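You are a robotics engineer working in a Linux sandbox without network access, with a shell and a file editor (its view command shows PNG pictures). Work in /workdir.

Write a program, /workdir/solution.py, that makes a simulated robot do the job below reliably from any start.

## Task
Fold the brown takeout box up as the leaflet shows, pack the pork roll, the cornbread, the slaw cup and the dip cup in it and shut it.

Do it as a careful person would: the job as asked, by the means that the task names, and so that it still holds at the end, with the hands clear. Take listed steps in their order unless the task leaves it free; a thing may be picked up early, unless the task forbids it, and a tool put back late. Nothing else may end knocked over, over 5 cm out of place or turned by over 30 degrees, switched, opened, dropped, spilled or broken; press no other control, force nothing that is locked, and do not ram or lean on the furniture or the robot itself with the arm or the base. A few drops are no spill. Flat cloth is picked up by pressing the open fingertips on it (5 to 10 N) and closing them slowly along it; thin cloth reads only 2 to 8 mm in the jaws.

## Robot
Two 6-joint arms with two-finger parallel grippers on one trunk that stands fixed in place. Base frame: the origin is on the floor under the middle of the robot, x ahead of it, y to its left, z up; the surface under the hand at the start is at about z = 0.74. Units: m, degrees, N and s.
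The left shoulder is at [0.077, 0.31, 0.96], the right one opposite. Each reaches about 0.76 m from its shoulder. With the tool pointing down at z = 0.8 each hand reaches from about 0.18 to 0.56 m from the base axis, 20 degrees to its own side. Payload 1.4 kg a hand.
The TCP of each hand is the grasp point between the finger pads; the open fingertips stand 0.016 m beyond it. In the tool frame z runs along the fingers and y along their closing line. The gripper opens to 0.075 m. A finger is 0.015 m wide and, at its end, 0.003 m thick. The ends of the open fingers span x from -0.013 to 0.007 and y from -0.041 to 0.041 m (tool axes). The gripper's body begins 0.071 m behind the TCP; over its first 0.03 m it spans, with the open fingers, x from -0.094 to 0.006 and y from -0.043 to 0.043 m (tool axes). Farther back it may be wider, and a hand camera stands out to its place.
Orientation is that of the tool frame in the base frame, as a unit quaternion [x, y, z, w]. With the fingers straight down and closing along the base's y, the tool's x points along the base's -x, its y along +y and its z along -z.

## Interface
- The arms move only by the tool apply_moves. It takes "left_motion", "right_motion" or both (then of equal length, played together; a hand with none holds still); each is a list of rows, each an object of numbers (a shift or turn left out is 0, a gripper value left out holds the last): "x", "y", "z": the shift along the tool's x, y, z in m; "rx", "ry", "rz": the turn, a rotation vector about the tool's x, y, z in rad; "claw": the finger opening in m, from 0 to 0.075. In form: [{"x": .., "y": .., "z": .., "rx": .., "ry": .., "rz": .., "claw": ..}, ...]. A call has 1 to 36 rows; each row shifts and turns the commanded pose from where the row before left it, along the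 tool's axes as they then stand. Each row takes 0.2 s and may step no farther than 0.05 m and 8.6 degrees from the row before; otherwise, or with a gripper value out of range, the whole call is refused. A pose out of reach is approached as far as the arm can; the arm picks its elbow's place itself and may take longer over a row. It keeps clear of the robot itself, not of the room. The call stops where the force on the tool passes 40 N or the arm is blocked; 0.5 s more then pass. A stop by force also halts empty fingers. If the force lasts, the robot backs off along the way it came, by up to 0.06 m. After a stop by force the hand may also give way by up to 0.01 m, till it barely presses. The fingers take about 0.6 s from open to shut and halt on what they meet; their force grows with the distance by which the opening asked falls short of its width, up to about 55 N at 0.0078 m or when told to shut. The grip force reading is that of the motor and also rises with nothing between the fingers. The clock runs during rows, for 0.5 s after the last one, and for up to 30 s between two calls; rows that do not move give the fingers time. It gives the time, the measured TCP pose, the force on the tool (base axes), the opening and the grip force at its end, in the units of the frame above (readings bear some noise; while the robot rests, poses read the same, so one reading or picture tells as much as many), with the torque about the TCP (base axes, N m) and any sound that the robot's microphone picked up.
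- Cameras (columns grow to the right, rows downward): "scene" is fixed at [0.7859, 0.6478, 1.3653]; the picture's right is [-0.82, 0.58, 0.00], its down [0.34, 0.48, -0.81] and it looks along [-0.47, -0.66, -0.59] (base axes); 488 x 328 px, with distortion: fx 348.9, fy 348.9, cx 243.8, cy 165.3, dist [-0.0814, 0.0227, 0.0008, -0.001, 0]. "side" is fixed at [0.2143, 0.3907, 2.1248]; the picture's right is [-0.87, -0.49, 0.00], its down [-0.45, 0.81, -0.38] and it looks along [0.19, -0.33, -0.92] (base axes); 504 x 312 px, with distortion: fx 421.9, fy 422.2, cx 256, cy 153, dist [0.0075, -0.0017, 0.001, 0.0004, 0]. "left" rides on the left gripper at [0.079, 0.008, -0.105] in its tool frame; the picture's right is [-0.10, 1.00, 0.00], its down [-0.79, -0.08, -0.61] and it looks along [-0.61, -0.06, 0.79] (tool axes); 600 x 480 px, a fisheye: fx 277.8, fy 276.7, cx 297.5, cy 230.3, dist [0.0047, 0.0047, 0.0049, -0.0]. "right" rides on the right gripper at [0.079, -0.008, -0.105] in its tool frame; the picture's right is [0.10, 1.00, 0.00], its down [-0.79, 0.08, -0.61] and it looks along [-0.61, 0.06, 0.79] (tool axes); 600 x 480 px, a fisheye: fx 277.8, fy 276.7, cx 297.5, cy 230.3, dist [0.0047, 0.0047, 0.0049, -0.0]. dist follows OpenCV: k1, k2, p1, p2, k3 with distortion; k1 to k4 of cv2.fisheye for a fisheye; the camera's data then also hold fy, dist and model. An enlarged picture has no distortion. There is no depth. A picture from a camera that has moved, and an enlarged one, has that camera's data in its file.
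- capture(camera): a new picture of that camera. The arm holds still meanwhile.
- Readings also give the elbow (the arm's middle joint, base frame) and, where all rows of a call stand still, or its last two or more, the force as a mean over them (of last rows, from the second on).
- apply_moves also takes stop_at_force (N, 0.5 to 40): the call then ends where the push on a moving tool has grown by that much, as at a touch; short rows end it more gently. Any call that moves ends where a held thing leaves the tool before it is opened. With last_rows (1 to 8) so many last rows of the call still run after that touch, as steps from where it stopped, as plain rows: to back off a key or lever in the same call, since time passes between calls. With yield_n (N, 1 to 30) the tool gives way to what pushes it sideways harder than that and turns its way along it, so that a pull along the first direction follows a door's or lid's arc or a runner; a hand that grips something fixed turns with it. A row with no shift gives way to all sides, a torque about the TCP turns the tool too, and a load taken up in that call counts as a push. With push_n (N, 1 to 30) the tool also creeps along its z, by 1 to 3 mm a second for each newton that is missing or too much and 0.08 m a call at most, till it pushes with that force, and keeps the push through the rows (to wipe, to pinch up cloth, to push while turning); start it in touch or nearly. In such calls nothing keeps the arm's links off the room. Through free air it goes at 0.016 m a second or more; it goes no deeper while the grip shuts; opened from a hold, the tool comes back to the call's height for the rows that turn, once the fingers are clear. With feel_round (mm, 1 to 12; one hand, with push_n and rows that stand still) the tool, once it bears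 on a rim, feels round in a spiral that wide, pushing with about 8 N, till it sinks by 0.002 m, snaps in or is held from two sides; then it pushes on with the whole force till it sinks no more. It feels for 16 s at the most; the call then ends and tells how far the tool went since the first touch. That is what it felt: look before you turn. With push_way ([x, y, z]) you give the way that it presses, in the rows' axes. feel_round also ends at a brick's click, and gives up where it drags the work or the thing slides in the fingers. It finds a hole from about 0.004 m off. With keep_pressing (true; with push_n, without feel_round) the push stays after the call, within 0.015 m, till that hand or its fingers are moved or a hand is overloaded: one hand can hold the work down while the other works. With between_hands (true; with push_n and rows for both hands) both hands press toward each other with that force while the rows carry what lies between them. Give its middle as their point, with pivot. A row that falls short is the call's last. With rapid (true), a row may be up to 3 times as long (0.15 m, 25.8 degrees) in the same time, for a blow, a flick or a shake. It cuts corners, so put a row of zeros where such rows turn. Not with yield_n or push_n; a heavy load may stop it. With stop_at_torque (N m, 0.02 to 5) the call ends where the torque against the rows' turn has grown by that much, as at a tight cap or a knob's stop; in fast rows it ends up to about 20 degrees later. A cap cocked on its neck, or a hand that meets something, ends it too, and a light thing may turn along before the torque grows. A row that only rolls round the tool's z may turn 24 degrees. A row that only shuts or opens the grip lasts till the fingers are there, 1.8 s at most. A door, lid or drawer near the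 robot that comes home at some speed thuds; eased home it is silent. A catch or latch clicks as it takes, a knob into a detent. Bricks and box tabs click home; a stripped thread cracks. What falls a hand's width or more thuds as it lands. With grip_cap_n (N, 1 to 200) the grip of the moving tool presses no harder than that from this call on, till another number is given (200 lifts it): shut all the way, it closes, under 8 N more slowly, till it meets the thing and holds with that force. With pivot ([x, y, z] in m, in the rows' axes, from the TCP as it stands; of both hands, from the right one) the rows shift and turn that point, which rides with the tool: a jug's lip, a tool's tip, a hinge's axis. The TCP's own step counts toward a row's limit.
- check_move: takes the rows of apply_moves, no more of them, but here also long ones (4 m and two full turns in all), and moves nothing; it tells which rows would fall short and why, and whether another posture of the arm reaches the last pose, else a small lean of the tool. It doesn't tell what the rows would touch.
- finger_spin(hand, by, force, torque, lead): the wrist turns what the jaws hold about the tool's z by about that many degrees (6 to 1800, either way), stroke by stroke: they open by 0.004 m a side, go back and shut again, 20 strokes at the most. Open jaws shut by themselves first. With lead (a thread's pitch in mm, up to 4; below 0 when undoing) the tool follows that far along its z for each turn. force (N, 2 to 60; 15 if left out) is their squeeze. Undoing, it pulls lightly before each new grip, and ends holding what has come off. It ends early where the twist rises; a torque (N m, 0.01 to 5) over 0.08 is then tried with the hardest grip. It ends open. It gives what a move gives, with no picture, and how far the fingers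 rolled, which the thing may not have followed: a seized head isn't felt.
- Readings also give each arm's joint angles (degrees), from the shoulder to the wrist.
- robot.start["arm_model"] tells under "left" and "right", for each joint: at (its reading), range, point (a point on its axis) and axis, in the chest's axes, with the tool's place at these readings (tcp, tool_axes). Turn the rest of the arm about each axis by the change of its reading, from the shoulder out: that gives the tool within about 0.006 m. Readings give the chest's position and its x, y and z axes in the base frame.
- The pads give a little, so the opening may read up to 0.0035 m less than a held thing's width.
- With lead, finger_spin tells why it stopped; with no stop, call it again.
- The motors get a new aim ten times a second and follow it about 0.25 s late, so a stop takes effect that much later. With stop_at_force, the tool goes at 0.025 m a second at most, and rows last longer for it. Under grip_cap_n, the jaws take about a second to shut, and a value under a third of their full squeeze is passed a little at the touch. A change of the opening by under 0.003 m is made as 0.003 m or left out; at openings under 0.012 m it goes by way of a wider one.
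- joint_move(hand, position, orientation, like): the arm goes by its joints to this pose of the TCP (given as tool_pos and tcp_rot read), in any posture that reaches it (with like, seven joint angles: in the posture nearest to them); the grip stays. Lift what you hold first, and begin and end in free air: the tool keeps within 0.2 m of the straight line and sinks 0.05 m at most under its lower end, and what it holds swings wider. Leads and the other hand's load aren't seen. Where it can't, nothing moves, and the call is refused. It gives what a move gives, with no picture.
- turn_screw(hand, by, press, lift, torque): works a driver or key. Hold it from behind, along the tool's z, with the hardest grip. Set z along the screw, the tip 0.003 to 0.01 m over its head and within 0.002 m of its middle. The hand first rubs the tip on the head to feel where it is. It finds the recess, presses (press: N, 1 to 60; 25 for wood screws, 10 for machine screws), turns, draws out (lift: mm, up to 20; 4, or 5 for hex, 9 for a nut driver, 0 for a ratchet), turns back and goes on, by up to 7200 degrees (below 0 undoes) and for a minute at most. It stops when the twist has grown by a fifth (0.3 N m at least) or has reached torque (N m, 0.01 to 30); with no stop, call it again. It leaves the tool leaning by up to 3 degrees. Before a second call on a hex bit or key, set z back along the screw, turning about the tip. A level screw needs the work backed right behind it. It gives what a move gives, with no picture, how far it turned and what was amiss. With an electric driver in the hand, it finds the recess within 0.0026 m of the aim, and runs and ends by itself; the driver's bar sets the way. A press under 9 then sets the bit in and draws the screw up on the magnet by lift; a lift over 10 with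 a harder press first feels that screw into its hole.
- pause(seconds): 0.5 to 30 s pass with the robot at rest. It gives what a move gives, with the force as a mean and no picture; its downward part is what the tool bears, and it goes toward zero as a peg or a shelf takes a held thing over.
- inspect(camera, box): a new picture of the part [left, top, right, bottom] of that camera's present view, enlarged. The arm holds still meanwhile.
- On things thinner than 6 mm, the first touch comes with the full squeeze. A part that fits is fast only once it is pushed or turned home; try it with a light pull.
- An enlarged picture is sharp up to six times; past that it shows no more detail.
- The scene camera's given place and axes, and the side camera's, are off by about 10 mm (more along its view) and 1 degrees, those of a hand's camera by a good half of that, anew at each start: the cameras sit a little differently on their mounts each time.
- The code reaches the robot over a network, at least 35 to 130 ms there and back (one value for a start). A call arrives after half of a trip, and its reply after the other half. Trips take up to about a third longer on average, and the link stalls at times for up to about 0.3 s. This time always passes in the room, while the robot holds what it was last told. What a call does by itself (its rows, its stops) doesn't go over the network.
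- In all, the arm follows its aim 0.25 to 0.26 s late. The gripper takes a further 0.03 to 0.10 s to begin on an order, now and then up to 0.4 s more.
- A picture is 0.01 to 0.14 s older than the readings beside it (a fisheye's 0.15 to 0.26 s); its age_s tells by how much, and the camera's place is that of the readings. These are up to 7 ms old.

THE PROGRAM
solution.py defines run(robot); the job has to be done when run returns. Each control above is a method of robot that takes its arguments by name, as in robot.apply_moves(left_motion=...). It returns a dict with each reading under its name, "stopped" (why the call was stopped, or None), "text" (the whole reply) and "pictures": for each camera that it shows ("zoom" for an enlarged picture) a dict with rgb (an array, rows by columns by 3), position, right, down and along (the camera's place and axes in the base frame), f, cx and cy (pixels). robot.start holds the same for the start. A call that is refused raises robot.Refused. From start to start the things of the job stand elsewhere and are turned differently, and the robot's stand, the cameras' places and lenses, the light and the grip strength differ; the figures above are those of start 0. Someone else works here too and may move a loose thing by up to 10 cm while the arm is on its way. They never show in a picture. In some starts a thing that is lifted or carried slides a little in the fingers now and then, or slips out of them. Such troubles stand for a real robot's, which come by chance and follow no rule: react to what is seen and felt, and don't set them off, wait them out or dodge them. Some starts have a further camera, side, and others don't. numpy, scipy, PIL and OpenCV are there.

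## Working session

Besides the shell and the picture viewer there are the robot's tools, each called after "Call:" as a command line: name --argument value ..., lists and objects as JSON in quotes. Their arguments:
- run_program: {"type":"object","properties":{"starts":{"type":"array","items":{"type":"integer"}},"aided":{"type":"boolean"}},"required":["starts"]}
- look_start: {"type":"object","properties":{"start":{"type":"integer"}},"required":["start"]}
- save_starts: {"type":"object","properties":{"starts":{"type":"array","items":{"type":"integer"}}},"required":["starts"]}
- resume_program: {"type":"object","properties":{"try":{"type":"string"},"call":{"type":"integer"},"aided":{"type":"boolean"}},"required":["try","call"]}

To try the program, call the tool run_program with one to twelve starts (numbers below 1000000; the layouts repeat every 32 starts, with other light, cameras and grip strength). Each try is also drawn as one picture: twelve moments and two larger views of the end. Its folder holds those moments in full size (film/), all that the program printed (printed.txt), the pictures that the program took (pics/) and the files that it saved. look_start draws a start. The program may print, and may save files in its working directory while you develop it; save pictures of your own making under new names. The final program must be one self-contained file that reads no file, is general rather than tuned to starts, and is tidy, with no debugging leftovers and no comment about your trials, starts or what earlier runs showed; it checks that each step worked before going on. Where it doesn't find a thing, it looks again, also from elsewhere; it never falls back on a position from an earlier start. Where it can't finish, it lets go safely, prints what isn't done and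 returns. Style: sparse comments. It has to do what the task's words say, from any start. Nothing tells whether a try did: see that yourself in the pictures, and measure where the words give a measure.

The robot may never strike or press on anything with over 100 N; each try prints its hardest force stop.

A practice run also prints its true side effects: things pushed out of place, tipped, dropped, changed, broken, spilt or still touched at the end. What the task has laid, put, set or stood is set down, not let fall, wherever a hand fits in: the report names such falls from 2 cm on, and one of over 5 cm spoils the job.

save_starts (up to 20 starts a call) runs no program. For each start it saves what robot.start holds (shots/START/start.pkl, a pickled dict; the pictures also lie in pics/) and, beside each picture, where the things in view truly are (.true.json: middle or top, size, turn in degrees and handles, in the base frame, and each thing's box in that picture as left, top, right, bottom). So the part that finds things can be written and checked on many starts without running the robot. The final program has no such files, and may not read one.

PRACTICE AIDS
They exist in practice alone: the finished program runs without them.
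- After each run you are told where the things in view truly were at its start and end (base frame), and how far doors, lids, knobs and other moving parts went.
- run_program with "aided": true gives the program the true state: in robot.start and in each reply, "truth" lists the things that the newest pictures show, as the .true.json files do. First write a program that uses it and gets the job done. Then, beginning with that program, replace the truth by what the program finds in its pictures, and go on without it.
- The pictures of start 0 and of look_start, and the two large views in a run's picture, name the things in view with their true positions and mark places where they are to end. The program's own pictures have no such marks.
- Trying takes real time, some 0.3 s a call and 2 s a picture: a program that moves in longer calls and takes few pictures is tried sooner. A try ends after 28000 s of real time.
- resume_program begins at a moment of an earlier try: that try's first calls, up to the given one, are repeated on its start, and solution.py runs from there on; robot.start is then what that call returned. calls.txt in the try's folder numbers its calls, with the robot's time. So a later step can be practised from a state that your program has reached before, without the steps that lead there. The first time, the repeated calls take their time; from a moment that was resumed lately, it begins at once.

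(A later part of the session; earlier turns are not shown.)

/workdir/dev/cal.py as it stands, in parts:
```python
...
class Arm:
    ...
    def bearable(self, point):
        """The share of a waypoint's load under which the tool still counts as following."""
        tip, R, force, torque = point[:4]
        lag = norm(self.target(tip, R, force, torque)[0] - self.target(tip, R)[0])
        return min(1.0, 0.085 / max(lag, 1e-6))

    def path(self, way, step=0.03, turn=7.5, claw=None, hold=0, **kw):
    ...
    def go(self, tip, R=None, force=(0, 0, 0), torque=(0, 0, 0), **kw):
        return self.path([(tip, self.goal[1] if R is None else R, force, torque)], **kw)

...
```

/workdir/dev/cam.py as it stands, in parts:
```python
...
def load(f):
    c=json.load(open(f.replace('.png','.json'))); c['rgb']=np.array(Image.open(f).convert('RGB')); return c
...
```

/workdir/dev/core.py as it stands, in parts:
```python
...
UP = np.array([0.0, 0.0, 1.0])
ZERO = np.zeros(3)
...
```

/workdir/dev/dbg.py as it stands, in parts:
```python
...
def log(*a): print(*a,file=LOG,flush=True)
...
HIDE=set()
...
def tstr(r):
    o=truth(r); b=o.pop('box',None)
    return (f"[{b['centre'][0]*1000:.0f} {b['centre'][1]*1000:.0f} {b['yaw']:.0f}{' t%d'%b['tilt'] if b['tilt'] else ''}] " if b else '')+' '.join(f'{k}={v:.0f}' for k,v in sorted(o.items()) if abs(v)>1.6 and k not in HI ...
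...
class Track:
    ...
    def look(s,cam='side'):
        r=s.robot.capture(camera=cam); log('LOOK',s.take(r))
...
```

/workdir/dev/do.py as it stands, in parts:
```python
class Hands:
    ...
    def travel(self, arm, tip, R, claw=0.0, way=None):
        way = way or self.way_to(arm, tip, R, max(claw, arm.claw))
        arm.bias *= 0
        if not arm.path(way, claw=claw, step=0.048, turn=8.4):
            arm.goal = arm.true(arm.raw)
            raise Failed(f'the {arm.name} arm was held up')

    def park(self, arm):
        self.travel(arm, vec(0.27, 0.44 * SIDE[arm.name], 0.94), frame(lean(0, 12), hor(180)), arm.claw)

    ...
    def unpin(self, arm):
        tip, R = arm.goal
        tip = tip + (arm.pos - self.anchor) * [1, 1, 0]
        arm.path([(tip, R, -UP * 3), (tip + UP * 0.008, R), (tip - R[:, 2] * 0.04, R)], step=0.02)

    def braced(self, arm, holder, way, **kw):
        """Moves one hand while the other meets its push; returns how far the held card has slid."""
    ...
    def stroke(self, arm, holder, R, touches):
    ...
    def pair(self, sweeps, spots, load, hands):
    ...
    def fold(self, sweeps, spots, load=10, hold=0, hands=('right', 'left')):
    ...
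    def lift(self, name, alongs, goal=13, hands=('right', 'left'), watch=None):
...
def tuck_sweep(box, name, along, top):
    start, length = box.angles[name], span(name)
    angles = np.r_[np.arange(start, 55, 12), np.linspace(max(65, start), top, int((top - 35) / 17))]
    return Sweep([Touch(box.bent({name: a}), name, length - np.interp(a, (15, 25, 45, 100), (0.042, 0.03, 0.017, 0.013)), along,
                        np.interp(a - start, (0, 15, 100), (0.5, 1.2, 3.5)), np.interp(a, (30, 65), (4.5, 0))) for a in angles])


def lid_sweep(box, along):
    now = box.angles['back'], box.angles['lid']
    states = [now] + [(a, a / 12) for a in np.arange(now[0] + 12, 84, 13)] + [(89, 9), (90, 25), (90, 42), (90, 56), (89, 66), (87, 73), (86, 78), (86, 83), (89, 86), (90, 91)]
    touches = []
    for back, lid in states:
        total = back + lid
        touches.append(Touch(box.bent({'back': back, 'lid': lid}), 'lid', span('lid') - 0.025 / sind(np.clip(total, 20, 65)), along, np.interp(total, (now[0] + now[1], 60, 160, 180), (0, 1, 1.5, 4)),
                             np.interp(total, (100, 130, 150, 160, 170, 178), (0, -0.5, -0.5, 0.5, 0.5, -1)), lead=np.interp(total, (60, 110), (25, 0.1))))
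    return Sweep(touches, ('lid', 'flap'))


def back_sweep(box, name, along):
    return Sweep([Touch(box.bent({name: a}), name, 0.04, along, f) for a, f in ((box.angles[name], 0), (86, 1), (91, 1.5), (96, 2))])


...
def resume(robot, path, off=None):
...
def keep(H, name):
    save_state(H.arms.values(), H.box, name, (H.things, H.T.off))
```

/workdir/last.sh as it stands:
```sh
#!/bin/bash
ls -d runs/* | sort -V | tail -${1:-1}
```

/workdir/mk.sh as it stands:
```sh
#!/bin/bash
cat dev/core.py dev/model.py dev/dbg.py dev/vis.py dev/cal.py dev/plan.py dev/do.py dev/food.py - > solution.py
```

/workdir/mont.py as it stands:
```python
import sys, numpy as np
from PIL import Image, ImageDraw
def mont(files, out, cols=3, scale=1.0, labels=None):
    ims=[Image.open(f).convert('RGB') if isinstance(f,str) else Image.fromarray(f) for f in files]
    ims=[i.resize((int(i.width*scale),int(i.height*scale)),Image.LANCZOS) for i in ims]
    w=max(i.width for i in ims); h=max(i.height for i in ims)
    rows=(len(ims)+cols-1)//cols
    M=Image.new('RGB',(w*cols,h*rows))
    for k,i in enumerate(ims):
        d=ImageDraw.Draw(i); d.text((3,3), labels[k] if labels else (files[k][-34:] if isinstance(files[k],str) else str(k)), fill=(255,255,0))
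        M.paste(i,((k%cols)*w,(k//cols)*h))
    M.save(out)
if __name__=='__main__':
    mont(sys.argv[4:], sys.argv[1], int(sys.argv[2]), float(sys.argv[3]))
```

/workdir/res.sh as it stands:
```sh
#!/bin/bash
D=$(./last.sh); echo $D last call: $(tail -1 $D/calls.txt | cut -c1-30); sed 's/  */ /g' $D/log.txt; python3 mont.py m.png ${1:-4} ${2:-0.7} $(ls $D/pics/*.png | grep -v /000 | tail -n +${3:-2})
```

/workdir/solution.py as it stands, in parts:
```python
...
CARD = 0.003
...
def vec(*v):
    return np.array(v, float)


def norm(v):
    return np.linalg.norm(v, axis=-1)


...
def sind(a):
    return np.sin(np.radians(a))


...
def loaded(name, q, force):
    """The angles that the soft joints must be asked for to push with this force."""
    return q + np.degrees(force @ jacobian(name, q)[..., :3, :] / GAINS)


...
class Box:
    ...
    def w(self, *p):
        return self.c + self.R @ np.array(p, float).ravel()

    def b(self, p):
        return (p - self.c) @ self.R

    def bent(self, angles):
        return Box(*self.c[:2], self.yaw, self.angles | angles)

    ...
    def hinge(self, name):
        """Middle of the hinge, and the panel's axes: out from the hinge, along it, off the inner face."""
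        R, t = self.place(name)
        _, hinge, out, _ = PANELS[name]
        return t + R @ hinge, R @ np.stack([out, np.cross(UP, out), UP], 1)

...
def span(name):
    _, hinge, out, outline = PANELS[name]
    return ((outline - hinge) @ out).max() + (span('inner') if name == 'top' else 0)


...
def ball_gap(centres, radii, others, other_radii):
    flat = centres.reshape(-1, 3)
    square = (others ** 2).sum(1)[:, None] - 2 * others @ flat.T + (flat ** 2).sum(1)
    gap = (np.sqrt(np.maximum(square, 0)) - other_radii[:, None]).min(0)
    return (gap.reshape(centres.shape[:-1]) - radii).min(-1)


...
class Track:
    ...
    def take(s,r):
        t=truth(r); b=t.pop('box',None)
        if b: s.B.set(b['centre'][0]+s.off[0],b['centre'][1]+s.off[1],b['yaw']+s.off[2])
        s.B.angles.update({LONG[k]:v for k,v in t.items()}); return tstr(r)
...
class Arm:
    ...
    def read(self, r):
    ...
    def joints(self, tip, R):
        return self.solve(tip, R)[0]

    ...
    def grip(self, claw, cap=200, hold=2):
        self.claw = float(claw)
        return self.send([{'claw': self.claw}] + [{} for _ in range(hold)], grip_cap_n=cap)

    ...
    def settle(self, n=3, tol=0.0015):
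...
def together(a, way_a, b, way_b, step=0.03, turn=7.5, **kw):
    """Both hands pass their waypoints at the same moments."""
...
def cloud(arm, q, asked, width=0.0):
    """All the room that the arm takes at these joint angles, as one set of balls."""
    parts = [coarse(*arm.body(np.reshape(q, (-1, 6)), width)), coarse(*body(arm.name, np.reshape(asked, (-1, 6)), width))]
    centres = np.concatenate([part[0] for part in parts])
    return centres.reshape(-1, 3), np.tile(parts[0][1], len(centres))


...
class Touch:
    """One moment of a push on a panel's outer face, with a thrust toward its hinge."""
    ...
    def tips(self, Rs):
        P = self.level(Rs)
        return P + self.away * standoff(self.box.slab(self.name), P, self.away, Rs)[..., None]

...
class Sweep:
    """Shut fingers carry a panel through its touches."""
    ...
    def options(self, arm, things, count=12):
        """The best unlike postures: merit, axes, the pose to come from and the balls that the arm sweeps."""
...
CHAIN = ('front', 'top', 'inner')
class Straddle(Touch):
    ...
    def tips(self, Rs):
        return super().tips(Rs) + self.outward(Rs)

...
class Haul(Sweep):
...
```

Call:
resume_program --try "078_start17" --call 761 --aided true

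```text
start 17: the program ran to its end; ended at 1374 s after 27 calls; force stops 0; side effects: to roll broken; pork roll was let fall 3 cm into its place; picture: runs/079_start17/film.png
truly, at the start (base frame, m): brown takeout box middle [0.412, -0.213, 0.741], turned 175.0 degrees; pork roll middle [0.495, 0.037, 0.759], turned -2.0 degrees; brown takeout box inside top [0.412, -0.215, 0.743], turned 175.0 degrees; cornbread middle [0.349, 0.072, 0.757], turned 54.0 degrees; slaw cup middle [0.577, 0.185, 0.76], turned -172.0 degrees; dip cup middle [0.459, 0.211, 0.756], turned 15.0 degrees; brown takeout box right side middle [0.285, -0.203, 0.741], turned to 0.0 degrees (shut 90.0, open 0.0); brown takeout box right front ear middle [0.294, -0.086, 0.741], turned to -0.0 degrees (shut 90.0, open 0.0); brown takeout box front wall middle [0.422, -0.095, 0.741], turned to -0.0 degrees (shut 90.0, open 0.0); brown takeout box wall top middle [0.424, -0.066, 0.741], turned to -0.0 degrees (shut 90.0, open 0.0); brown takeout box right back ear middle [0.275, -0.32, 0.741], turned to 0.0 degrees (shut 90.0, open 0.0); brown takeout box inner wall middle [0.426, -0.036, 0.741], turned to -0.0 degrees (shut 90.0, open 0.0); brown takeout box back wall middle [0.403, -0.331, 0.741], turned to -0.0 degrees (shut 90.0, open 0.0); brown takeout box left side middle [0.54, -0.223, 0.741], turned to 0.0 degrees (shut 90.0, open 0.0); brown takeout box left front ear middle [0.549, -0.106, 0.741], turned to -0.0 degrees (shut 90.0, open 0.0); brown takeout box right lid wing middle [0.276, -0.438, 0.741], turned to 0.0 degrees (shut 90.0, open 0.0)
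truly, at the end (base frame, m): brown takeout box middle [0.386, 0.049, 0.741], turned 178.0 degrees; pork roll middle [0.377, -0.013, 0.76], turned -2.0 degrees; brown takeout box inside top [0.386, 0.048, 0.743], turned 178.0 degrees; cornbread middle [0.329, 0.073, 0.76], turned 1.0 degrees; slaw cup middle [0.646, 0.117, 0.76], turned -179.0 degrees; dip cup middle [0.384, 0.079, 0.759], turned 2.0 degrees; brown takeout box wall top middle [0.389, 0.138, 0.795], turned to 81.0 degrees (shut 90.0, open 0.0); brown takeout box front wall middle [0.389, 0.141, 0.768], turned to 89.5 degrees (shut 90.0, open 0.0); brown takeout box inner wall middle [0.388, 0.134, 0.77], turned to 98.1 degrees (shut 90.0, open 0.0); brown takeout box lid middle [0.383, -0.058, 0.867], turned to 51.8 degrees (shut 90.0, open 0.0); brown takeout box right lid wing middle [0.289, -0.034, 0.866], turned to 96.0 degrees (shut 90.0, open 0.0); brown takeout box right side middle [0.284, 0.052, 0.768], turned to 89.5 degrees (shut 90.0, open 0.0); brown takeout box lid flap middle [0.384, -0.019, 0.945], turned to 96.0 degrees (shut 90.0, open 0.0); brown takeout box back wall middle [0.383, -0.059, 0.762], turned to 50.3 degrees (shut 90.0, open 0.0); brown takeout box right back ear middle [0.311, -0.038, 0.768], turned to 86.8 degrees (shut 90.0, open 0.0)
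truly, parts that move: brown takeout box right side turns from 90 (shut) to 0 (open) degrees: 0 at the start, 0 to 90 on the way, 89.5 at the end; brown takeout box right front ear turns from 90 (shut) to 0 (open) degrees: -0 at the start, -0 to -0 on the way, -0 at the end; brown takeout box front wall turns from 90 (shut) to 0 (open) degrees: -0 at the start, -0 to 89.5 on the way, 89.5 at the end; brown takeout box wall top turns from 90 (shut) to 0 (open) degrees: -0 at the start, -0 to 81 on the way, 81 at the end; brown takeout box right back ear turns from 90 (shut) to 0 (open) degrees: 0 at the start, 0 to 90 on the way, 86.8 at the end; brown takeout box inner wall turns from 90 (shut) to 0 (open) degrees: -0 at the start, -0 to 98.2 on the way, 98.1 at the end; brown takeout box back wall turns from 90 (shut) to 0 (open) degrees: -0 at the start, -0 to 90.5 on the way, 50.3 at the end; brown takeout box left side turns from 90 (shut) to 0 (open) degrees: 0 at the start, 0 to 89.9 on the way, 89.5 at the end
```

```bash
cd /workdir && ./res.sh 3 1
```

```text
runs/079_start17 last call: 788 1373.5 s capture
LID right 0.7922298359346458 [-0.2 -0.6 -0.8] [ 1. -0.2 -0. ]
 lid 29 2 err [-0. 1.4 3. ] push [-0.9 -2.8 -0.6] pin [0. 0.] [380 32 179] bw=30 flap=96 lid=2 lw=94 rw=96
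 lid 42 4 err [ 1.5 -1.2 -0.8] push [-0.6 -2. 0.3] pin [0. 0.] [380 32 179] bw=41 flap=96 lid=6 lw=94 rw=96
 lid 55 5 err [ 1.2 -0.5 -0.3] push [-0.2 -1.7 0.2] pin [0. 0.] [380 32 179] bw=52 flap=96 lid=9 lw=94 rw=96
 lid 68 6 err [ 4.2 -0.6 1.6] push [-0.8 -2. -0.8] pin [0. 0.] [380 32 179] bw=65 flap=96 lid=10 lw=94 rw=96
 lid 81 7 err [ 1.2 -0.9 0.7] push [-0.8 -0.5 0. ] pin [0. 0.] [380 32 179] bw=79 flap=96 lid=10 lw=94 rw=96
 lid 89 9 err [0.8 0.2 0.6] push [-0.5 -2.2 -2.3] pin [0. 0.] [380 32 179] bw=88 flap=96 lid=10 lw=94 rw=96
 lid 90 25 err [-0.6 -0.2 1.5] push [-0.3 -1.9 -2.7] pin [0. 0.] [380 32 179] bw=90 flap=96 lid=24 lw=94 rw=96
 lid 90 42 err [-0.8 -1.1 1.2] push [-0.6 -2.4 -3.1] pin [0. 0.] [380 32 179] bw=90 flap=96 lid=41 lw=94 rw=96
 lid 90 56 err [-0.5 -0.5 1.8] push [-0.7 -2.6 -4. ] pin [0. 0.] [380 32 179] bw=90 flap=96 lid=55 lw=94 rw=96
 lid 89 66 err [-0.4 -1.1 -0.2] push [-0.5 -1.9 -4.7] pin [0. 0.] [380 32 179] bw=90 flap=96 lid=64 lw=94 rw=96
 lid 87 73 err [ 0.4 2.5 -1.9] push [-0.4 -2. -5.2] pin [0. 0.] [380 32 179] bw=90 flap=96 lid=69 lw=94 rw=96
 lid 86 78 err [ 1.1 4.2 -4.8] push [-0.6 -2.3 -4.9] pin [0. 0.] [380 32 179] bw=90 flap=96 lid=74 lw=94 rw=96
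 lid 86 83 err [-3.2 1.2 6.3] push [-0.8 -3.9 -7.4] pin [0. 0.] [382 37 178] bw=90 flap=96 lid=74 lw=94 rw=96
 lid 89 86 err [-6.2 -4.1 6.5] push [-0. -3.9 -9.9] pin [0. 0.] [387 50 178] bw=90 flap=97 lid=81 lw=94 rw=96
 lid 90 91 err [-0. 4.1 -4.9] push [ 0. -5. -11.4] pin [0. 0.] [387 51 178] bw=90 flap=97 lid=92 lw=94 rw=96
press [387 51 178] bw=90 flap=96 lid=92 lw=94 rw=96
up [386 50 178] bw=85 flap=96 lid=70 lw=94 rw=96
[386 49 178] bw=50 flap=96 lid=52 rw=96
LOOK [386 49 178] bw=50 flap=96 lid=52 rw=96
```

View /workdir/m.png

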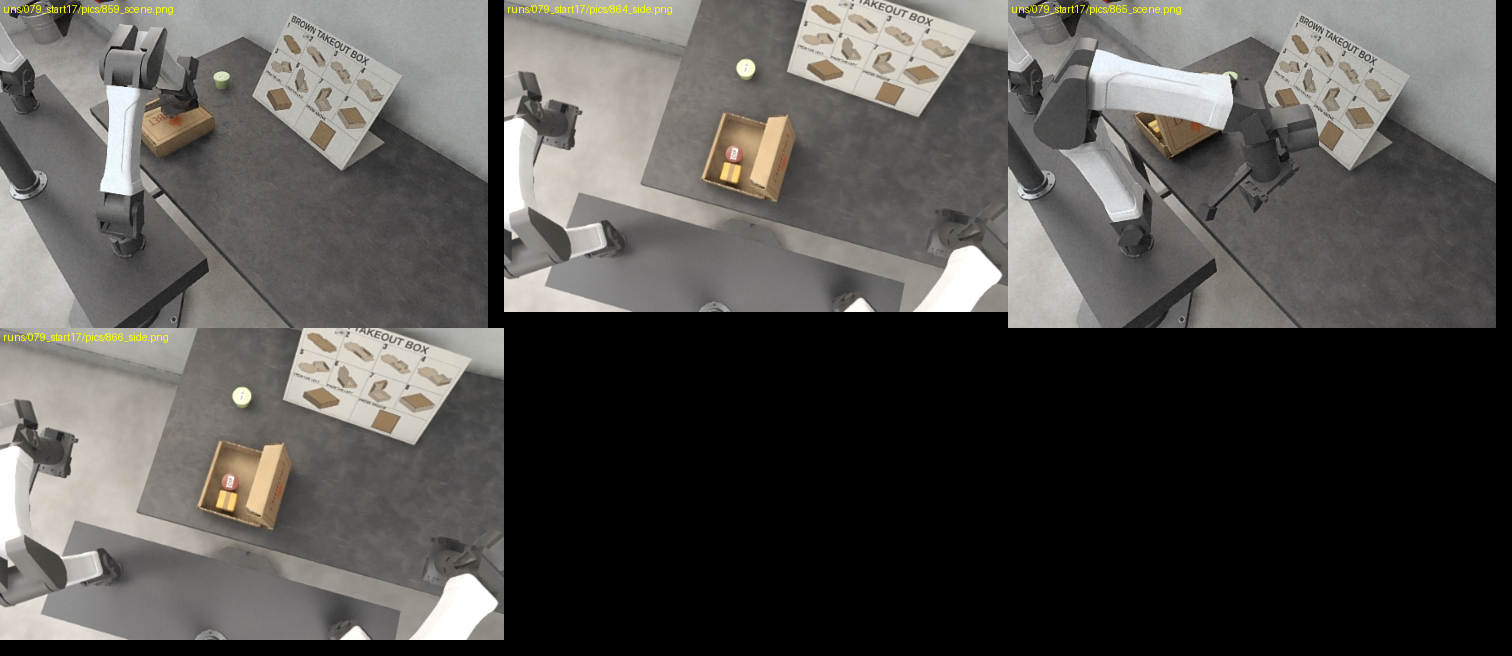

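```bash
cd /workdir && ls lock pics old | head -40; grep -l . runs/00[1-4]*/calls.txt | head; for d in runs/00[1-3]*; do echo $d; ls $d/pics | head -20; done
```

```text
lock:
0
1
2

old:
dev1

pics:
runs/003_start0/calls.txt
runs/004_start9/calls.txt
runs/003_start0
000_left.json
000_left.png
000_right.json
000_right.png
000_scene.json
000_scene.png
000_side.json
000_side.png
001_zoom.json
001_zoom.png
002_zoom.json
002_zoom.png
003_zoom.json
003_zoom.png
004_zoom.json
004_zoom.png
005_zoom.json
005_zoom.png
```

```bash
cd /workdir && python3 mont.py m.png 3 0.6 runs/003_start0/pics/00[1-5]_zoom.png; python3 -c "
from PIL import Image
import glob
for f in sorted(glob.glob('runs/00[34]*/pics/*zoom.png')): print(f,Image.open(f).size)"
```

```text
runs/003_start0/pics/001_zoom.png (504, 313)
runs/003_start0/pics/002_zoom.png (488, 327)
runs/003_start0/pics/003_zoom.png (504, 313)
runs/003_start0/pics/004_zoom.png (600, 600)
runs/003_start0/pics/005_zoom.png (600, 600)
```

View /workdir/m.png

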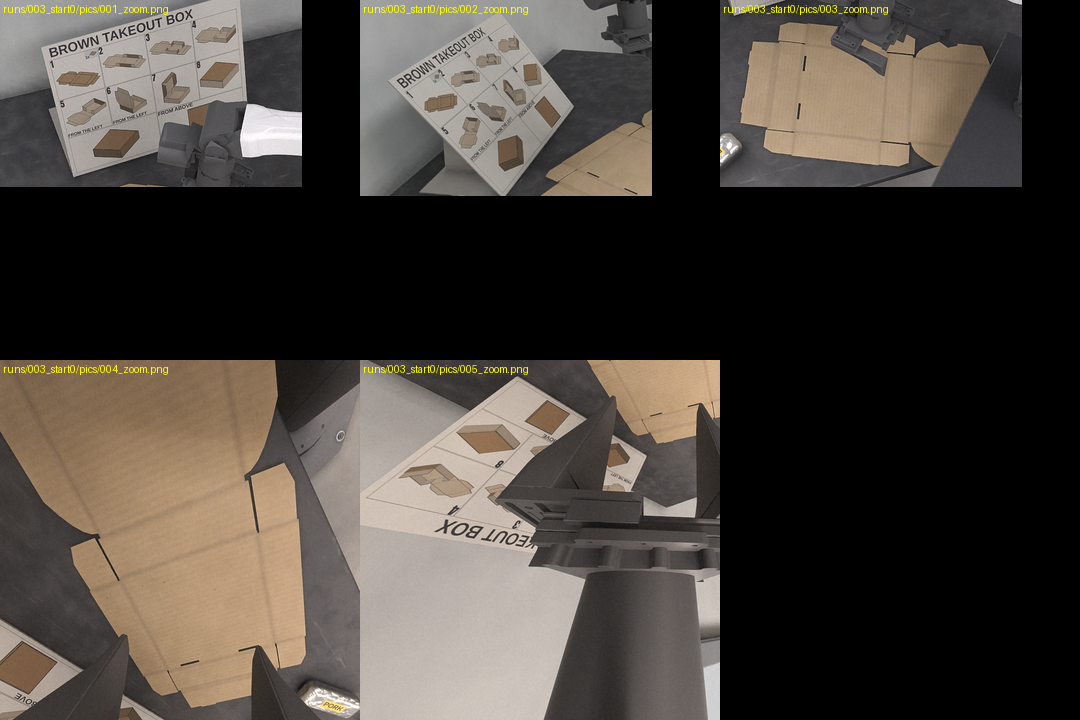

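```bash
cd /workdir && tail -7 runs/079_start17/calls.txt | cut -c1-100; ./mk.sh <<'E'
def run(robot):
    H,L,R,B=resume(robot,'/workdir/runs/079_start17/s_press.pkl'); HIDE.update(('lbe','rbe','rs','rfe','lfe','ls','top','iw','fw'))
    arm=R; tip,Q=arm.goal; tip=arm.pos
    for f in (12,18,24):
        f=f*arm.bearable((tip,Q,-UP*f,ZERO))
        arm.path([(tip,Q,-UP*f,ZERO,None,5)]); log('press',f,arm.push,arm.force,tstr(arm.last))
    arm.path([(tip,Q,-UP*8,ZERO,None,3)])
    robot.inspect(camera='side',box=[290,0,400,70]); robot.inspect(camera='side',box=[360,20,470,90]); robot.inspect(camera='side',box=[290,50,400,120]); robot.inspect(camera='scene',box=[260,70,370,150])
    log(tstr(robot.pause(seconds=20)))
    for z in (0.005,0.012,0.02,0.03,0.045,0.06,0.08):
        arm.go(tip+UP*z); log('up',z,tstr(arm.last))
    H.park(arm); log(tstr(robot.pause(seconds=3))); H.T.look()
E
```

```text
782 1364.7 s apply_moves
783 1366.1 s apply_moves
784 1369.7 s apply_moves
785 1373.3 s pause
786 1373.4 s capture
787 1373.5 s capture
788 1373.5 s capture
```

Call:
resume_program --try "079_start17" --call 782 --aided true

```text
start 17: the program ran to its end; ended at 1405 s after 19 calls; force stops 0; side effects: to roll broken; pork roll was let fall 3 cm into its place; picture: runs/080_start17/film.png
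truly, at the start (base frame, m): brown takeout box middle [0.412, -0.213, 0.741], turned 175.0 degrees; pork roll middle [0.495, 0.037, 0.759], turned -2.0 degrees; brown takeout box inside top [0.412, -0.215, 0.743], turned 175.0 degrees; cornbread middle [0.349, 0.072, 0.757], turned 54.0 degrees; slaw cup middle [0.577, 0.185, 0.76], turned -172.0 degrees; dip cup middle [0.459, 0.211, 0.756], turned 15.0 degrees; brown takeout box right side middle [0.285, -0.203, 0.741], turned to 0.0 degrees (shut 90.0, open 0.0); brown takeout box right front ear middle [0.294, -0.086, 0.741], turned to -0.0 degrees (shut 90.0, open 0.0); brown takeout box front wall middle [0.422, -0.095, 0.741], turned to -0.0 degrees (shut 90.0, open 0.0); brown takeout box wall top middle [0.424, -0.066, 0.741], turned to -0.0 degrees (shut 90.0, open 0.0); brown takeout box right back ear middle [0.275, -0.32, 0.741], turned to 0.0 degrees (shut 90.0, open 0.0); brown takeout box inner wall middle [0.426, -0.036, 0.741], turned to -0.0 degrees (shut 90.0, open 0.0); brown takeout box back wall middle [0.403, -0.331, 0.741], turned to -0.0 degrees (shut 90.0, open 0.0); brown takeout box left side middle [0.54, -0.223, 0.741], turned to 0.0 degrees (shut 90.0, open 0.0); brown takeout box left front ear middle [0.549, -0.106, 0.741], turned to -0.0 degrees (shut 90.0, open 0.0); brown takeout box right lid wing middle [0.276, -0.438, 0.741], turned to 0.0 degrees (shut 90.0, open 0.0)
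truly, at the end (base frame, m): brown takeout box middle [0.387, 0.051, 0.741], turned 178.0 degrees; pork roll middle [0.377, -0.012, 0.76], turned -2.0 degrees; cornbread middle [0.33, 0.074, 0.76], turned 1.0 degrees; slaw cup middle [0.646, 0.117, 0.76], turned -179.0 degrees; dip cup middle [0.385, 0.08, 0.759], turned 2.0 degrees; brown takeout box wall top middle [0.39, 0.139, 0.795], turned to 81.0 degrees (shut 90.0, open 0.0); brown takeout box lid flap middle [0.389, 0.098, 0.885], turned to 96.1 degrees (shut 90.0, open 0.0); brown takeout box front wall middle [0.39, 0.142, 0.768], turned to 89.5 degrees (shut 90.0, open 0.0); brown takeout box inner wall middle [0.39, 0.135, 0.769], turned to 98.1 degrees (shut 90.0, open 0.0); brown takeout box right lid wing middle [0.292, 0.038, 0.835], turned to 96.0 degrees (shut 90.0, open 0.0); brown takeout box right side middle [0.285, 0.054, 0.768], turned to 89.5 degrees (shut 90.0, open 0.0)
truly, parts that move: brown takeout box right side turns from 90 (shut) to 0 (open) degrees: 0 at the start, 0 to 89.5 on the way, 89.5 at the end; brown takeout box right front ear turns from 90 (shut) to 0 (open) degrees: -0 at the start, -0 to -0 on the way, -0 at the end; brown takeout box front wall turns from 90 (shut) to 0 (open) degrees: -0 at the start, -0 to 89.5 on the way, 89.5 at the end; brown takeout box wall top turns from 90 (shut) to 0 (open) degrees: -0 at the start, -0 to 81 on the way, 81 at the end; brown takeout box right back ear turns from 90 (shut) to 0 (open) degrees: 0 at the start, 0 to 90 on the way, 90 at the end; brown takeout box inner wall turns from 90 (shut) to 0 (open) degrees: -0 at the start, -0 to 98.2 on the way, 98.1 at the end; brown takeout box back wall turns from 90 (shut) to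 0 (open) degrees: -0 at the start, -0 to 90.5 on the way, 83.9 at the end; brown takeout box left side turns from 90 (shut) to 0 (open) degrees: 0 at the start, 0 to 89.5 on the way, 89.5 at the end
```

```bash
cd /workdir && ./res.sh 3 1 1
```

```text
runs/080_start17 last call: 801 1404.7 s capture
press 12.0 [ -0.7 -0.9 -11.2] [-0.3 0.4 10.1] [387 51 178] bw=90 flap=97 lid=92 lw=94 rw=96
press 13.149319282823084 [ -0.8 -1. -12.3] [-0.1 1.3 11.8] [387 51 178] bw=90 flap=97 lid=92 lw=94 rw=96
press 13.253785671533809 [ -0.8 -1. -12.4] [ 0.4 1.6 11. ] [387 51 178] bw=90 flap=97 lid=92 lw=94 rw=96
[387 51 178] bw=90 flap=97 lid=92 lw=94 rw=96
up 0.005 [387 51 178] bw=89 flap=96 lid=91 lw=94 rw=96
up 0.012 [387 51 178] bw=89 flap=96 lid=88 lw=94 rw=96
up 0.02 [387 51 178] bw=87 flap=96 lid=85 lw=94 rw=96
up 0.03 [387 51 178] bw=87 flap=96 lid=81 lw=94 rw=96
up 0.045 [387 51 178] bw=86 flap=96 lid=76 lw=94 rw=96
up 0.06 [387 51 178] bw=85 flap=96 lid=71 lw=94 rw=96
up 0.08 [387 51 178] bw=84 flap=96 lid=65 lw=94 rw=96
[387 51 178] flap=96 rw=96
LOOK [387 51 178] flap=96 rw=96
```

View /workdir/m.png

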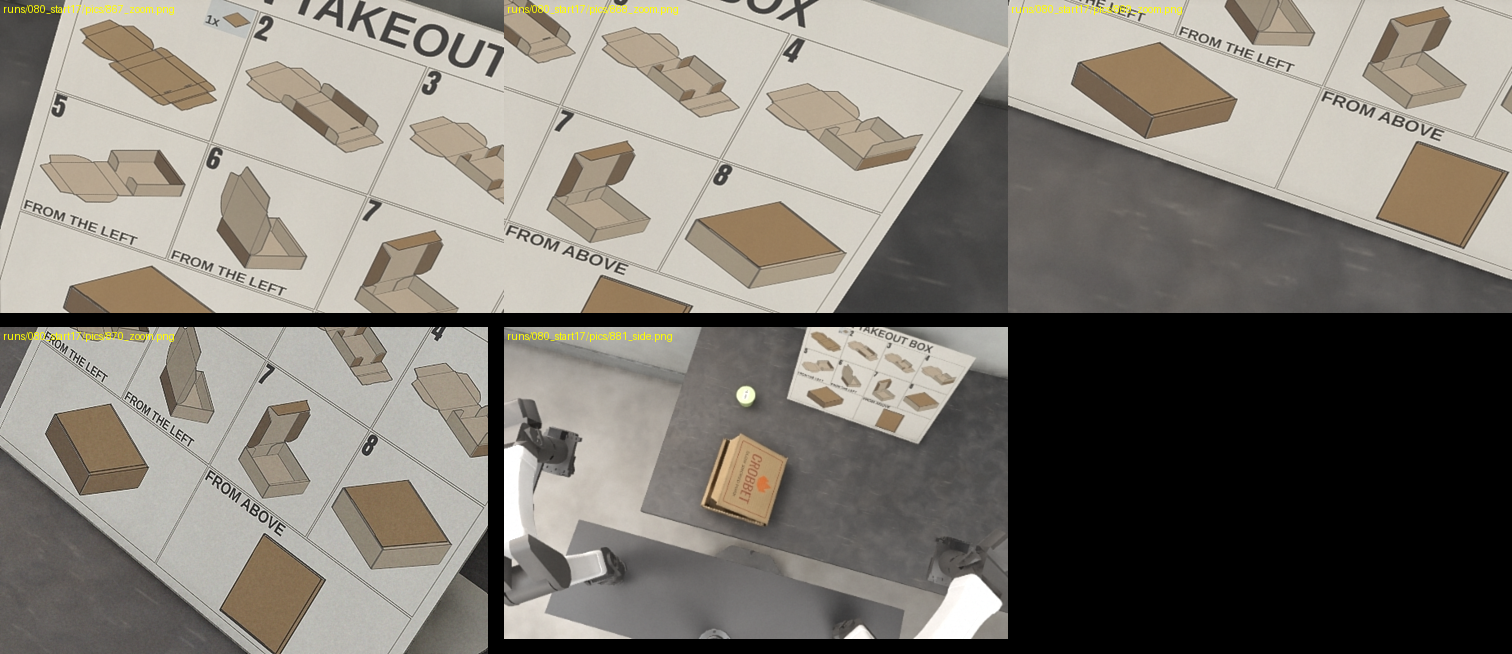

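```bash
cd /workdir
ls runs/074_start17/*.pkl; grep -n capture runs/074_start17/calls.txt | tail -16; head -c 1500 runs/074_start17/log.txt; grep -n "keep(" -B12 runs/074_start17/*.py | tail -40
```

```text
runs/074_start17/s9.pkl
runs/074_start17/s_far.pkl
runs/074_start17/s_fla.pkl
runs/074_start17/s_nea.pkl
465:465 821.5 s capture
475:475 838.3 s capture
483:483 849.5 s capture
493:493 865.5 s capture
501:501 875.9 s capture
522:522 905.5 s capture
531:531 919.6 s capture
558:558 963.4 s capture
566:566 974.6 s capture
575:575 986.9 s capture
598:598 1038.0 s capture
608:608 1053.6 s capture
618:618 1066.7 s capture
644:644 1115.4 s capture
645:645 1115.4 s capture
646:646 1115.5 s capture
HAUL right 0.99 [-0.5  0.  -0.9] [  0.  -88.5  29.5]
  w 0.009 [405 -242 174] 
  err [-0.9 -1.7 -0. ] [399 -175 176] 
  err [-1.2 -0.1  0.3] [395 -108 177] 
  err [ 0.7 -0.1  0.9] [388 -39 178] 
  err [ 3.7 -1.3  1.3] [380 31 180] 
  err [ 1.2 -1.4  1.3] [381 32 180] 
LOOK [381 32 180] 
NIP flap 0 right 1.00 [ 0.  0. -1. 40.] level -2.0
   press A (-11.0 -1.6 3.4) B (65.8 -2.1 1.1) phi -1.7 w 74.8 F [ 1. -1. 10.] [381 32 180] 0
   close 8 A (-10.6 -1.5 3.5) B (42.4 -1.8 1.4) phi -2.3 w 51.0 F [ 3.  1. 11.] [381 30 180] 1
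   top 0 A (-11.5 -4.0 3.4) B (24.1 -4.2 33.8) phi 40.6 w 44.8 F [-2. -2. 17.] [381 29 180] 19
slipped [381 29 180] flap=19
LOOK [381 29 180] flap=19
plan 0.83 right flap [65. 88. 89.] z [-0.1 -0.6 -0.8] x [ 1.  -0.  -0.2] pin [  0. 200.] [-0.2  0.3 -0.9] t 3
   flap 19 err [-4.  -3.7  0.8] push [ 0.7 -2.   0.9] pin [0.7 2.7] [381 30 180] flap=20
   flap 35 err [-4.   0.7 -4.2] push [ 0.9 -2.8  1.8] pin [0.8 2.4] [381 30 180] flap=26
   flap 51 err [-4.   1.5 -2.4] push [ 0.6 -2.8  1.8] pin [0.6 1.9] [381 30 180] flap=45
   flap 67 err [-2.9 -1.3  1.1] push [ 0.8 -3.1  1.7] pin [0.7 1.3] [381 30 180] flap=65
   flap 84 err [-2.8 -4.1 -0.3] push [ 1.2 -3.   2. ] pin [1.  1.3] [381 30 180] flap=85
   flap 100 err [-2.6 -3.2 -1.7] push [ 1.7 -2.8  2.4] pin [1.1 1.4] [381 30 180] flap=100
   flap 116 err [ 3.8 -5.5 -1.5] push [ 1.2 -2.3  2.2] pin [1.  1.3] [381 30 180] flap=122
   flap 132 err [ 3.1 -2.7 -0. ] push [ 1.  -4.4 -1.9] pin [1.  1.2] [381 30 180] flap1330-
1331-def resume(robot, path, off=None):
1332-    L, R, B = load_state(robot, path)
1333-    if off is None:
1334-        things, off = load_state.extra
1335-    else:
1336-        things, off = foods(robot.start), [B.c[0] - off[0], B.c[1] - off[1], B.yaw - off[2]]
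1337-    H = Hands(robot, {'left': L, 'right': R}, B, things)
1338-    H.T = Track(robot, B, off)
1339-    return H, L, R, B
1340-
1341-
1342:def keep(H, name):
--
1426-    say('free')
1427-    food.c, food.yaw = goal.c, food.yaw + turn
1428-def run(robot):
1429-    H,L,R,B=resume(robot,'/workdir/runs/073_start17/s8.pkl'); HIDE.update(('lbe','rbe','rs','rfe','lfe','ls','top','iw','fw'))
1430-    try:
1431-        H.T.take(robot.start); B.angles.update(front=90,top=81,inner=98)
1432-        H.things=Food('slaw cup',.652,.117,0).slabs()
1433-        goal=Box(0.39,0.03,180,B.angles)
1434-        arm,haul,Q=H.haul([Haul([between(B,goal,f) for f in np.linspace(0,1,5)],'front',vec(0.028,a,0.003),CHAIN+('near front ear','far front ear')) for a in (0,)])
1435-        tip,Q=arm.goal
1436-        arm.path([(tip,Q,ZERO,ZERO,0.025,3),(tip+UP*0.05,Q)],grip_cap_n=200)
1437-        H.T.take(arm.last); H.park(arm); H.T.look()
1438:        keep(H,'s9')
1439-        for n,top in (('flap',165),('near wing',128),('far wing',128)):
1440-            H.lift(n,(-.02,0,.02))
1441-            spots=[B.w(x,y,CARD) for x in (-.04,0,.04) for y in (.17,.2,.23)[n=='flap':]]
1442-            H.fold([tuck_sweep(B,n,a,top) for a in (-.02,0,.02)],spots,load=10,hold=2)
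1443:            keep(H,'s_'+n[:3])
```

```bash
cd /workdir && python3 - <<'E'
s=open('dev/do.py').read()
a=s.index('def lid_sweep'); b=s.index('def back_sweep')
s=s[:a]+'''def lid_touch(box, back, lid, along):
    total = back + lid
    radius = span('lid') - 0.025 / sind(np.clip(total, 20, 65)) - np.interp(lid, (20, 66), (0, 0.035))
    return Touch(box.bent({'back': back, 'lid': lid}), 'lid', radius, along, 1, np.interp(total, (100, 130), (0, -0.5)), lead=np.interp(total, (60, 110), (25, 0.1)))


def lid_sweep(box, along):
    now = box.angles['back'], box.angles['lid']
    states = [now] + [(a, max(now[1], a / 10)) for a in np.arange(now[0] + 12, 84, 13)] + [(89, 10), (90, 25), (90, 40), (90, 55), (90, 67), (90, 80), (90, 91)]
    return Sweep([lid_touch(box, *state, along) for state in states], ('lid', 'flap'))


def flap_sweep(box, along):
    rest = box.angles['flap']
    states = [(67, rest + (105 - rest) * f) for f in (0, 0.25, 0.5, 0.75, 1)] + [(71, 105), (75, 103), (79, 100)]
    return Sweep([Touch(box.bent({'back': 90, 'lid': lid, 'flap': flap}), 'flap', 0.027, along, (flap - rest) / 10, 0) for lid, flap in states], ('flap', 'lid') + CHAIN)


def plan_shut(H):
    plans = []
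    for arm in H.arms.values():
        presses = [(*o, s) for s in [lid_sweep(H.box, a) for a in (-0.04, 0, 0.04)] for o in s.options(arm, H.things, 8)]
        tucks = [(*o, s) for s in [flap_sweep(H.box, a) for a in (-0.04, 0, 0.04)] for o in s.options(arm.other, H.things, 8)] if presses else []
        for press in presses:
            q = [arm.joints(t.tips(press[1]), press[1]) for t in press[4].touches[-3:-1]]
            centres, radii = cloud(arm, q, [loaded(arm.name, a, press[4].touches[-3].force * 4) for a in q])
            for tuck in tucks:
                apart = ball_gap(centres, radii, *tuck[3])
                plans.append((min(press[0], tuck[0]) + 0.2 * (press[0] + tuck[0] - 2) + min(0, apart / 0.045 - 1) * 1.2, apart, arm, press, tuck))
    return max(plans, key=lambda p: p[0])


def shut(H):
    box = H.box
    total, apart, arm, press, tuck = plan_shut(H)
    other, R, Q = arm.other, press[1], tuck[1]
    log('SHUT %.2f' % total, apart * 1000, arm.name, press[0], R[:, 2] @ box.R, tuck[0], Q[:, 2] @ box.R, Q[:, 0] @ box.R, box.b(press[4].touches[-1].P) * 1000, box.b(tuck[4].touches[-1].P) * 1000)
    along = box.b(press[4].touches[-1].P)[0] * np.sign(box.hinge('lid')[1][:, 1] @ box.R[:, 0])
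    H.travel(arm, press[2], press[4].touches[0].turn @ R)
    H.stroke(arm, None, R, press[4].touches[:-2])
    box.angles.update(back=90, lid=67)
    H.travel(other, tuck[2], Q)
    touches = tuck[4].touches
    other.go(touches[0].tips(Q) + touches[0].away * 0.012)
    other.settle(2)
    H.robot.capture(camera=other.name)
    keep(H, 's_tuck')
    anchor = arm.pos - lid_touch(box, 90, 67, along).tips(R)
    drift, sink, slid = ZERO, ZERO, ZERO
    for t in touches:
        for _ in range(3):
            held = lid_touch(box, 90, t.box.angles['lid'], along).tips(R)
            tip = t.tips(Q)
            together(other, [(tip + drift + slid, Q, t.force, ZERO, None, 2)], arm, [(held + sink, R, -t.force * [0.7, 0.7, 0] - UP * (1 + 0.3 * norm(t.force)))], step=0.02)
            slid = box.R[:, 1] * ((arm.pos - held - anchor) @ box.R[:, 1])
            error = tip + slid - other.pos
            drift = np.clip(drift + 0.7 * error, -0.025, 0.025)
            sink = np.clip(sink + 0.7 * (held - arm.pos), -0.015, 0.015)
            log('  tuck %.0f %.0f' % (t.box.angles['lid'], t.box.angles['flap']), 'B', -error @ box.R * 1000, other.push @ box.R, 'A', (arm.pos - held) @ box.R * 1000, arm.push @ box.R, tstr(arm.last))
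            if -error @ t.away < 0.0025:
                break
    other.path([(other.pos + t.away * 0.02, Q), (other.pos + t.away * 0.03 - Q[:, 2] * 0.04, Q)])
    log('free', tstr(other.last))
    H.park(other)
    for lid in (85, 91):
        arm.path([(lid_touch(box, 90, lid, along).tips(R) + sink, R, -UP * 6, ZERO, None, 3)]); log('press', tstr(arm.last))
    log(tstr(H.robot.pause(seconds=5)))
    tip = arm.pos
    for z in (0.004, 0.012, 0.03, 0.06):
        arm.go(tip + UP * z); log('up', z, tstr(arm.last))
    box.angles.update(lid=80)
    H.park(arm)
    for _ in range(3):
        log(tstr(H.robot.pause(seconds=5)))
    H.T.look()


'''+s[b:]
open('dev/do.py','w').write(s)
E
./mk.sh <<'E'
def run(robot):
    H,L,R,B=resume(robot,'/workdir/runs/074_start17/s9.pkl'); HIDE.update(('lbe','rbe','rs','rfe','lfe','ls','top','iw','fw'))
    try:
        for n,top in (('near wing',165),('far wing',165),('flap',108)):
            H.lift(n,(-.02,0,.02))
            spots=[B.w(x,y,CARD) for x in (-.04,0,.04) for y in (.17,.2,.23)[n=='flap':]]
            H.fold([tuck_sweep(B,n,a,top) for a in (-.02,0,.02)],spots,load=12,hold=2)
        keep(H,'s10')
        boxes=[B]+[B.bent({'back':a,'lid':a/10}) for a in (10,20,32,45,58)]
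        n='near wing'
        spots=[B.w(-0.058,y,CARD) for y in (-.02,-.035)]
        arm,holder,haul,Q=H.pair([Haul(boxes,n,vec(0.028,al,0),(n,),sw) for sw in (0.8,1) for al in (-.03,-.01)],spots,10,('right',))
        first=haul.touches[0]
        arm.go(first.P+first.away*0.012); arm.settle(2); arm.go(first.P); arm.grip(0,8,hold=1)
        log('w',arm.width)
        for t in haul.touches[1:]:
            H.braced(arm,holder,[(t.P,t.turn@Q,t.box.hinge('lid')[1]@vec(0.5,0,1),ZERO,None,2)])
        log(tstr(robot.pause(seconds=5)))
        H.braced(arm,holder,[(t.P,t.turn@Q) for t in haul.touches[-2:1:-1]]); log('back',tstr(arm.last))
        tip,Q=arm.goal
        arm.path([(tip,Q,ZERO,ZERO,0.03,3),(tip-Q[:,2]*0.05,Q)],grip_cap_n=200)
        log(H.T.take(arm.last)); H.park(arm); H.unpin(holder); H.park(holder); H.T.look()
        keep(H,'s11')
        shut(H)
    except (Failed,AssertionError,ValueError) as e:
        log('FAIL',e); keep(H,'s_fail')
    robot.capture(camera='scene'); robot.capture(camera='side')
E
cat > t.py <<'E'
from solution import *
class Rb:
    start=pickle.load(open('shots/17/start.pkl','rb'))
rb=Rb(); rb.start['truth']=[]
H,L,R,B=resume(rb,'/workdir/runs/078_start17/s11.pkl')
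np.set_printoptions(precision=2)
B.angles['flap']=62
t0=time.time()
total, apart, arm, press, tuck = plan_shut(H)
print(total,apart,arm.name,press[0],press[1][:,2]@B.R,tuck[0],tuck[1][:,2]@B.R,tuck[1][:,0]@B.R,time.time()-t0)
E
python3 t.py
```

```text
0.7587760819158448 0.052779876 right 0.8052875367484769 [-0.19 -0.61 -0.77] 0.9621551890883625 [-0.16  0.47 -0.87] [ 0.96 -0.13 -0.25] 2.403256893157959
```

Call:
resume_program --try "074_start17" --call 522 --aided true

```text
start 17: the program ran to its end; ended at 1225 s after 193 calls; force stops 1, the hardest at 40 N; side effects: to roll broken; pork roll was let fall 3 cm into its place; picture: runs/081_start17/film.png
truly, at the start (base frame, m): brown takeout box middle [0.412, -0.213, 0.741], turned 175.0 degrees; pork roll middle [0.495, 0.037, 0.759], turned -2.0 degrees; brown takeout box inside top [0.412, -0.215, 0.743], turned 175.0 degrees; cornbread middle [0.349, 0.072, 0.757], turned 54.0 degrees; slaw cup middle [0.577, 0.185, 0.76], turned -172.0 degrees; dip cup middle [0.459, 0.211, 0.756], turned 15.0 degrees; brown takeout box right side middle [0.285, -0.203, 0.741], turned to 0.0 degrees (shut 90.0, open 0.0); brown takeout box right front ear middle [0.294, -0.086, 0.741], turned to -0.0 degrees (shut 90.0, open 0.0); brown takeout box front wall middle [0.422, -0.095, 0.741], turned to -0.0 degrees (shut 90.0, open 0.0); brown takeout box wall top middle [0.424, -0.066, 0.741], turned to -0.0 degrees (shut 90.0, open 0.0); brown takeout box right back ear middle [0.275, -0.32, 0.741], turned to 0.0 degrees (shut 90.0, open 0.0); brown takeout box inner wall middle [0.426, -0.036, 0.741], turned to -0.0 degrees (shut 90.0, open 0.0); brown takeout box back wall middle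 [0.403, -0.331, 0.741], turned to -0.0 degrees (shut 90.0, open 0.0); brown takeout box left side middle [0.54, -0.223, 0.741], turned to 0.0 degrees (shut 90.0, open 0.0); brown takeout box left front ear middle [0.549, -0.106, 0.741], turned to -0.0 degrees (shut 90.0, open 0.0); brown takeout box right lid wing middle [0.276, -0.438, 0.741], turned to 0.0 degrees (shut 90.0, open 0.0)
truly, at the end (base frame, m): brown takeout box middle [0.383, 0.024, 0.741], turned -180.0 degrees; pork roll middle [0.378, -0.031, 0.762], turned 0.0 degrees; brown takeout box inside top [0.383, 0.022, 0.743], turned -180.0 degrees; cornbread middle [0.325, 0.046, 0.76], turned 3.0 degrees; slaw cup middle [0.646, 0.117, 0.76], turned -179.0 degrees; dip cup middle [0.379, 0.051, 0.759], turned 3.0 degrees; brown takeout box wall top middle [0.383, 0.112, 0.795], turned to 81.3 degrees (shut 90.0, open 0.0); brown takeout box lid middle [0.384, -0.08, 0.867], turned to 52.8 degrees (shut 90.0, open 0.0); brown takeout box right lid wing middle [0.288, -0.06, 0.865], turned to 94.6 degrees (shut 90.0, open 0.0); brown takeout box front wall middle [0.383, 0.116, 0.768], turned to 89.5 degrees (shut 90.0, open 0.0); brown takeout box inner wall middle [0.383, 0.109, 0.769], turned to 97.8 degrees (shut 90.0, open 0.0); brown takeout box lid flap middle [0.384, -0.04, 0.962], turned to 44.3 degrees (shut 90.0, open 0.0); brown takeout box right back ear middle [0.311, -0.066, 0.768], turned to 87.1 degrees (shut 90.0, open 0.0); brown takeout box back wall middle [0.384, -0.084, 0.762], turned to 51.2 degrees (shut 90.0, open 0.0)
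truly, parts that move: brown takeout box right side turns from 90 (shut) to 0 (open) degrees: 0 at the start, 0 to 90.1 on the way, 89.8 at the end; brown takeout box right front ear turns from 90 (shut) to 0 (open) degrees: -0 at the start, -0 to 89.6 on the way, 89.6 at the end; brown takeout box front wall turns from 90 (shut) to 0 (open) degrees: -0 at the start, -0 to 89.6 on the way, 89.5 at the end; brown takeout box wall top turns from 90 (shut) to 0 (open) degrees: -0 at the start, -0 to 81.3 on the way, 81.3 at the end; brown takeout box right back ear turns from 90 (shut) to 0 (open) degrees: 0 at the start, 0 to 90.1 on the way, 87.1 at the end; brown takeout box inner wall turns from 90 (shut) to 0 (open) degrees: -0 at the start, -0 to 99.2 on the way, 97.8 at the end; brown takeout box back wall turns from 90 (shut) to 0 (open) degrees: -0 at the start, -0.1 to 90.5 on the way, 51.2 at the end; brown takeout box left side turns from 90 (shut) to 0 (open) degrees: 0 at the start, 0 to 90 on the way, 89.5 at the end
```

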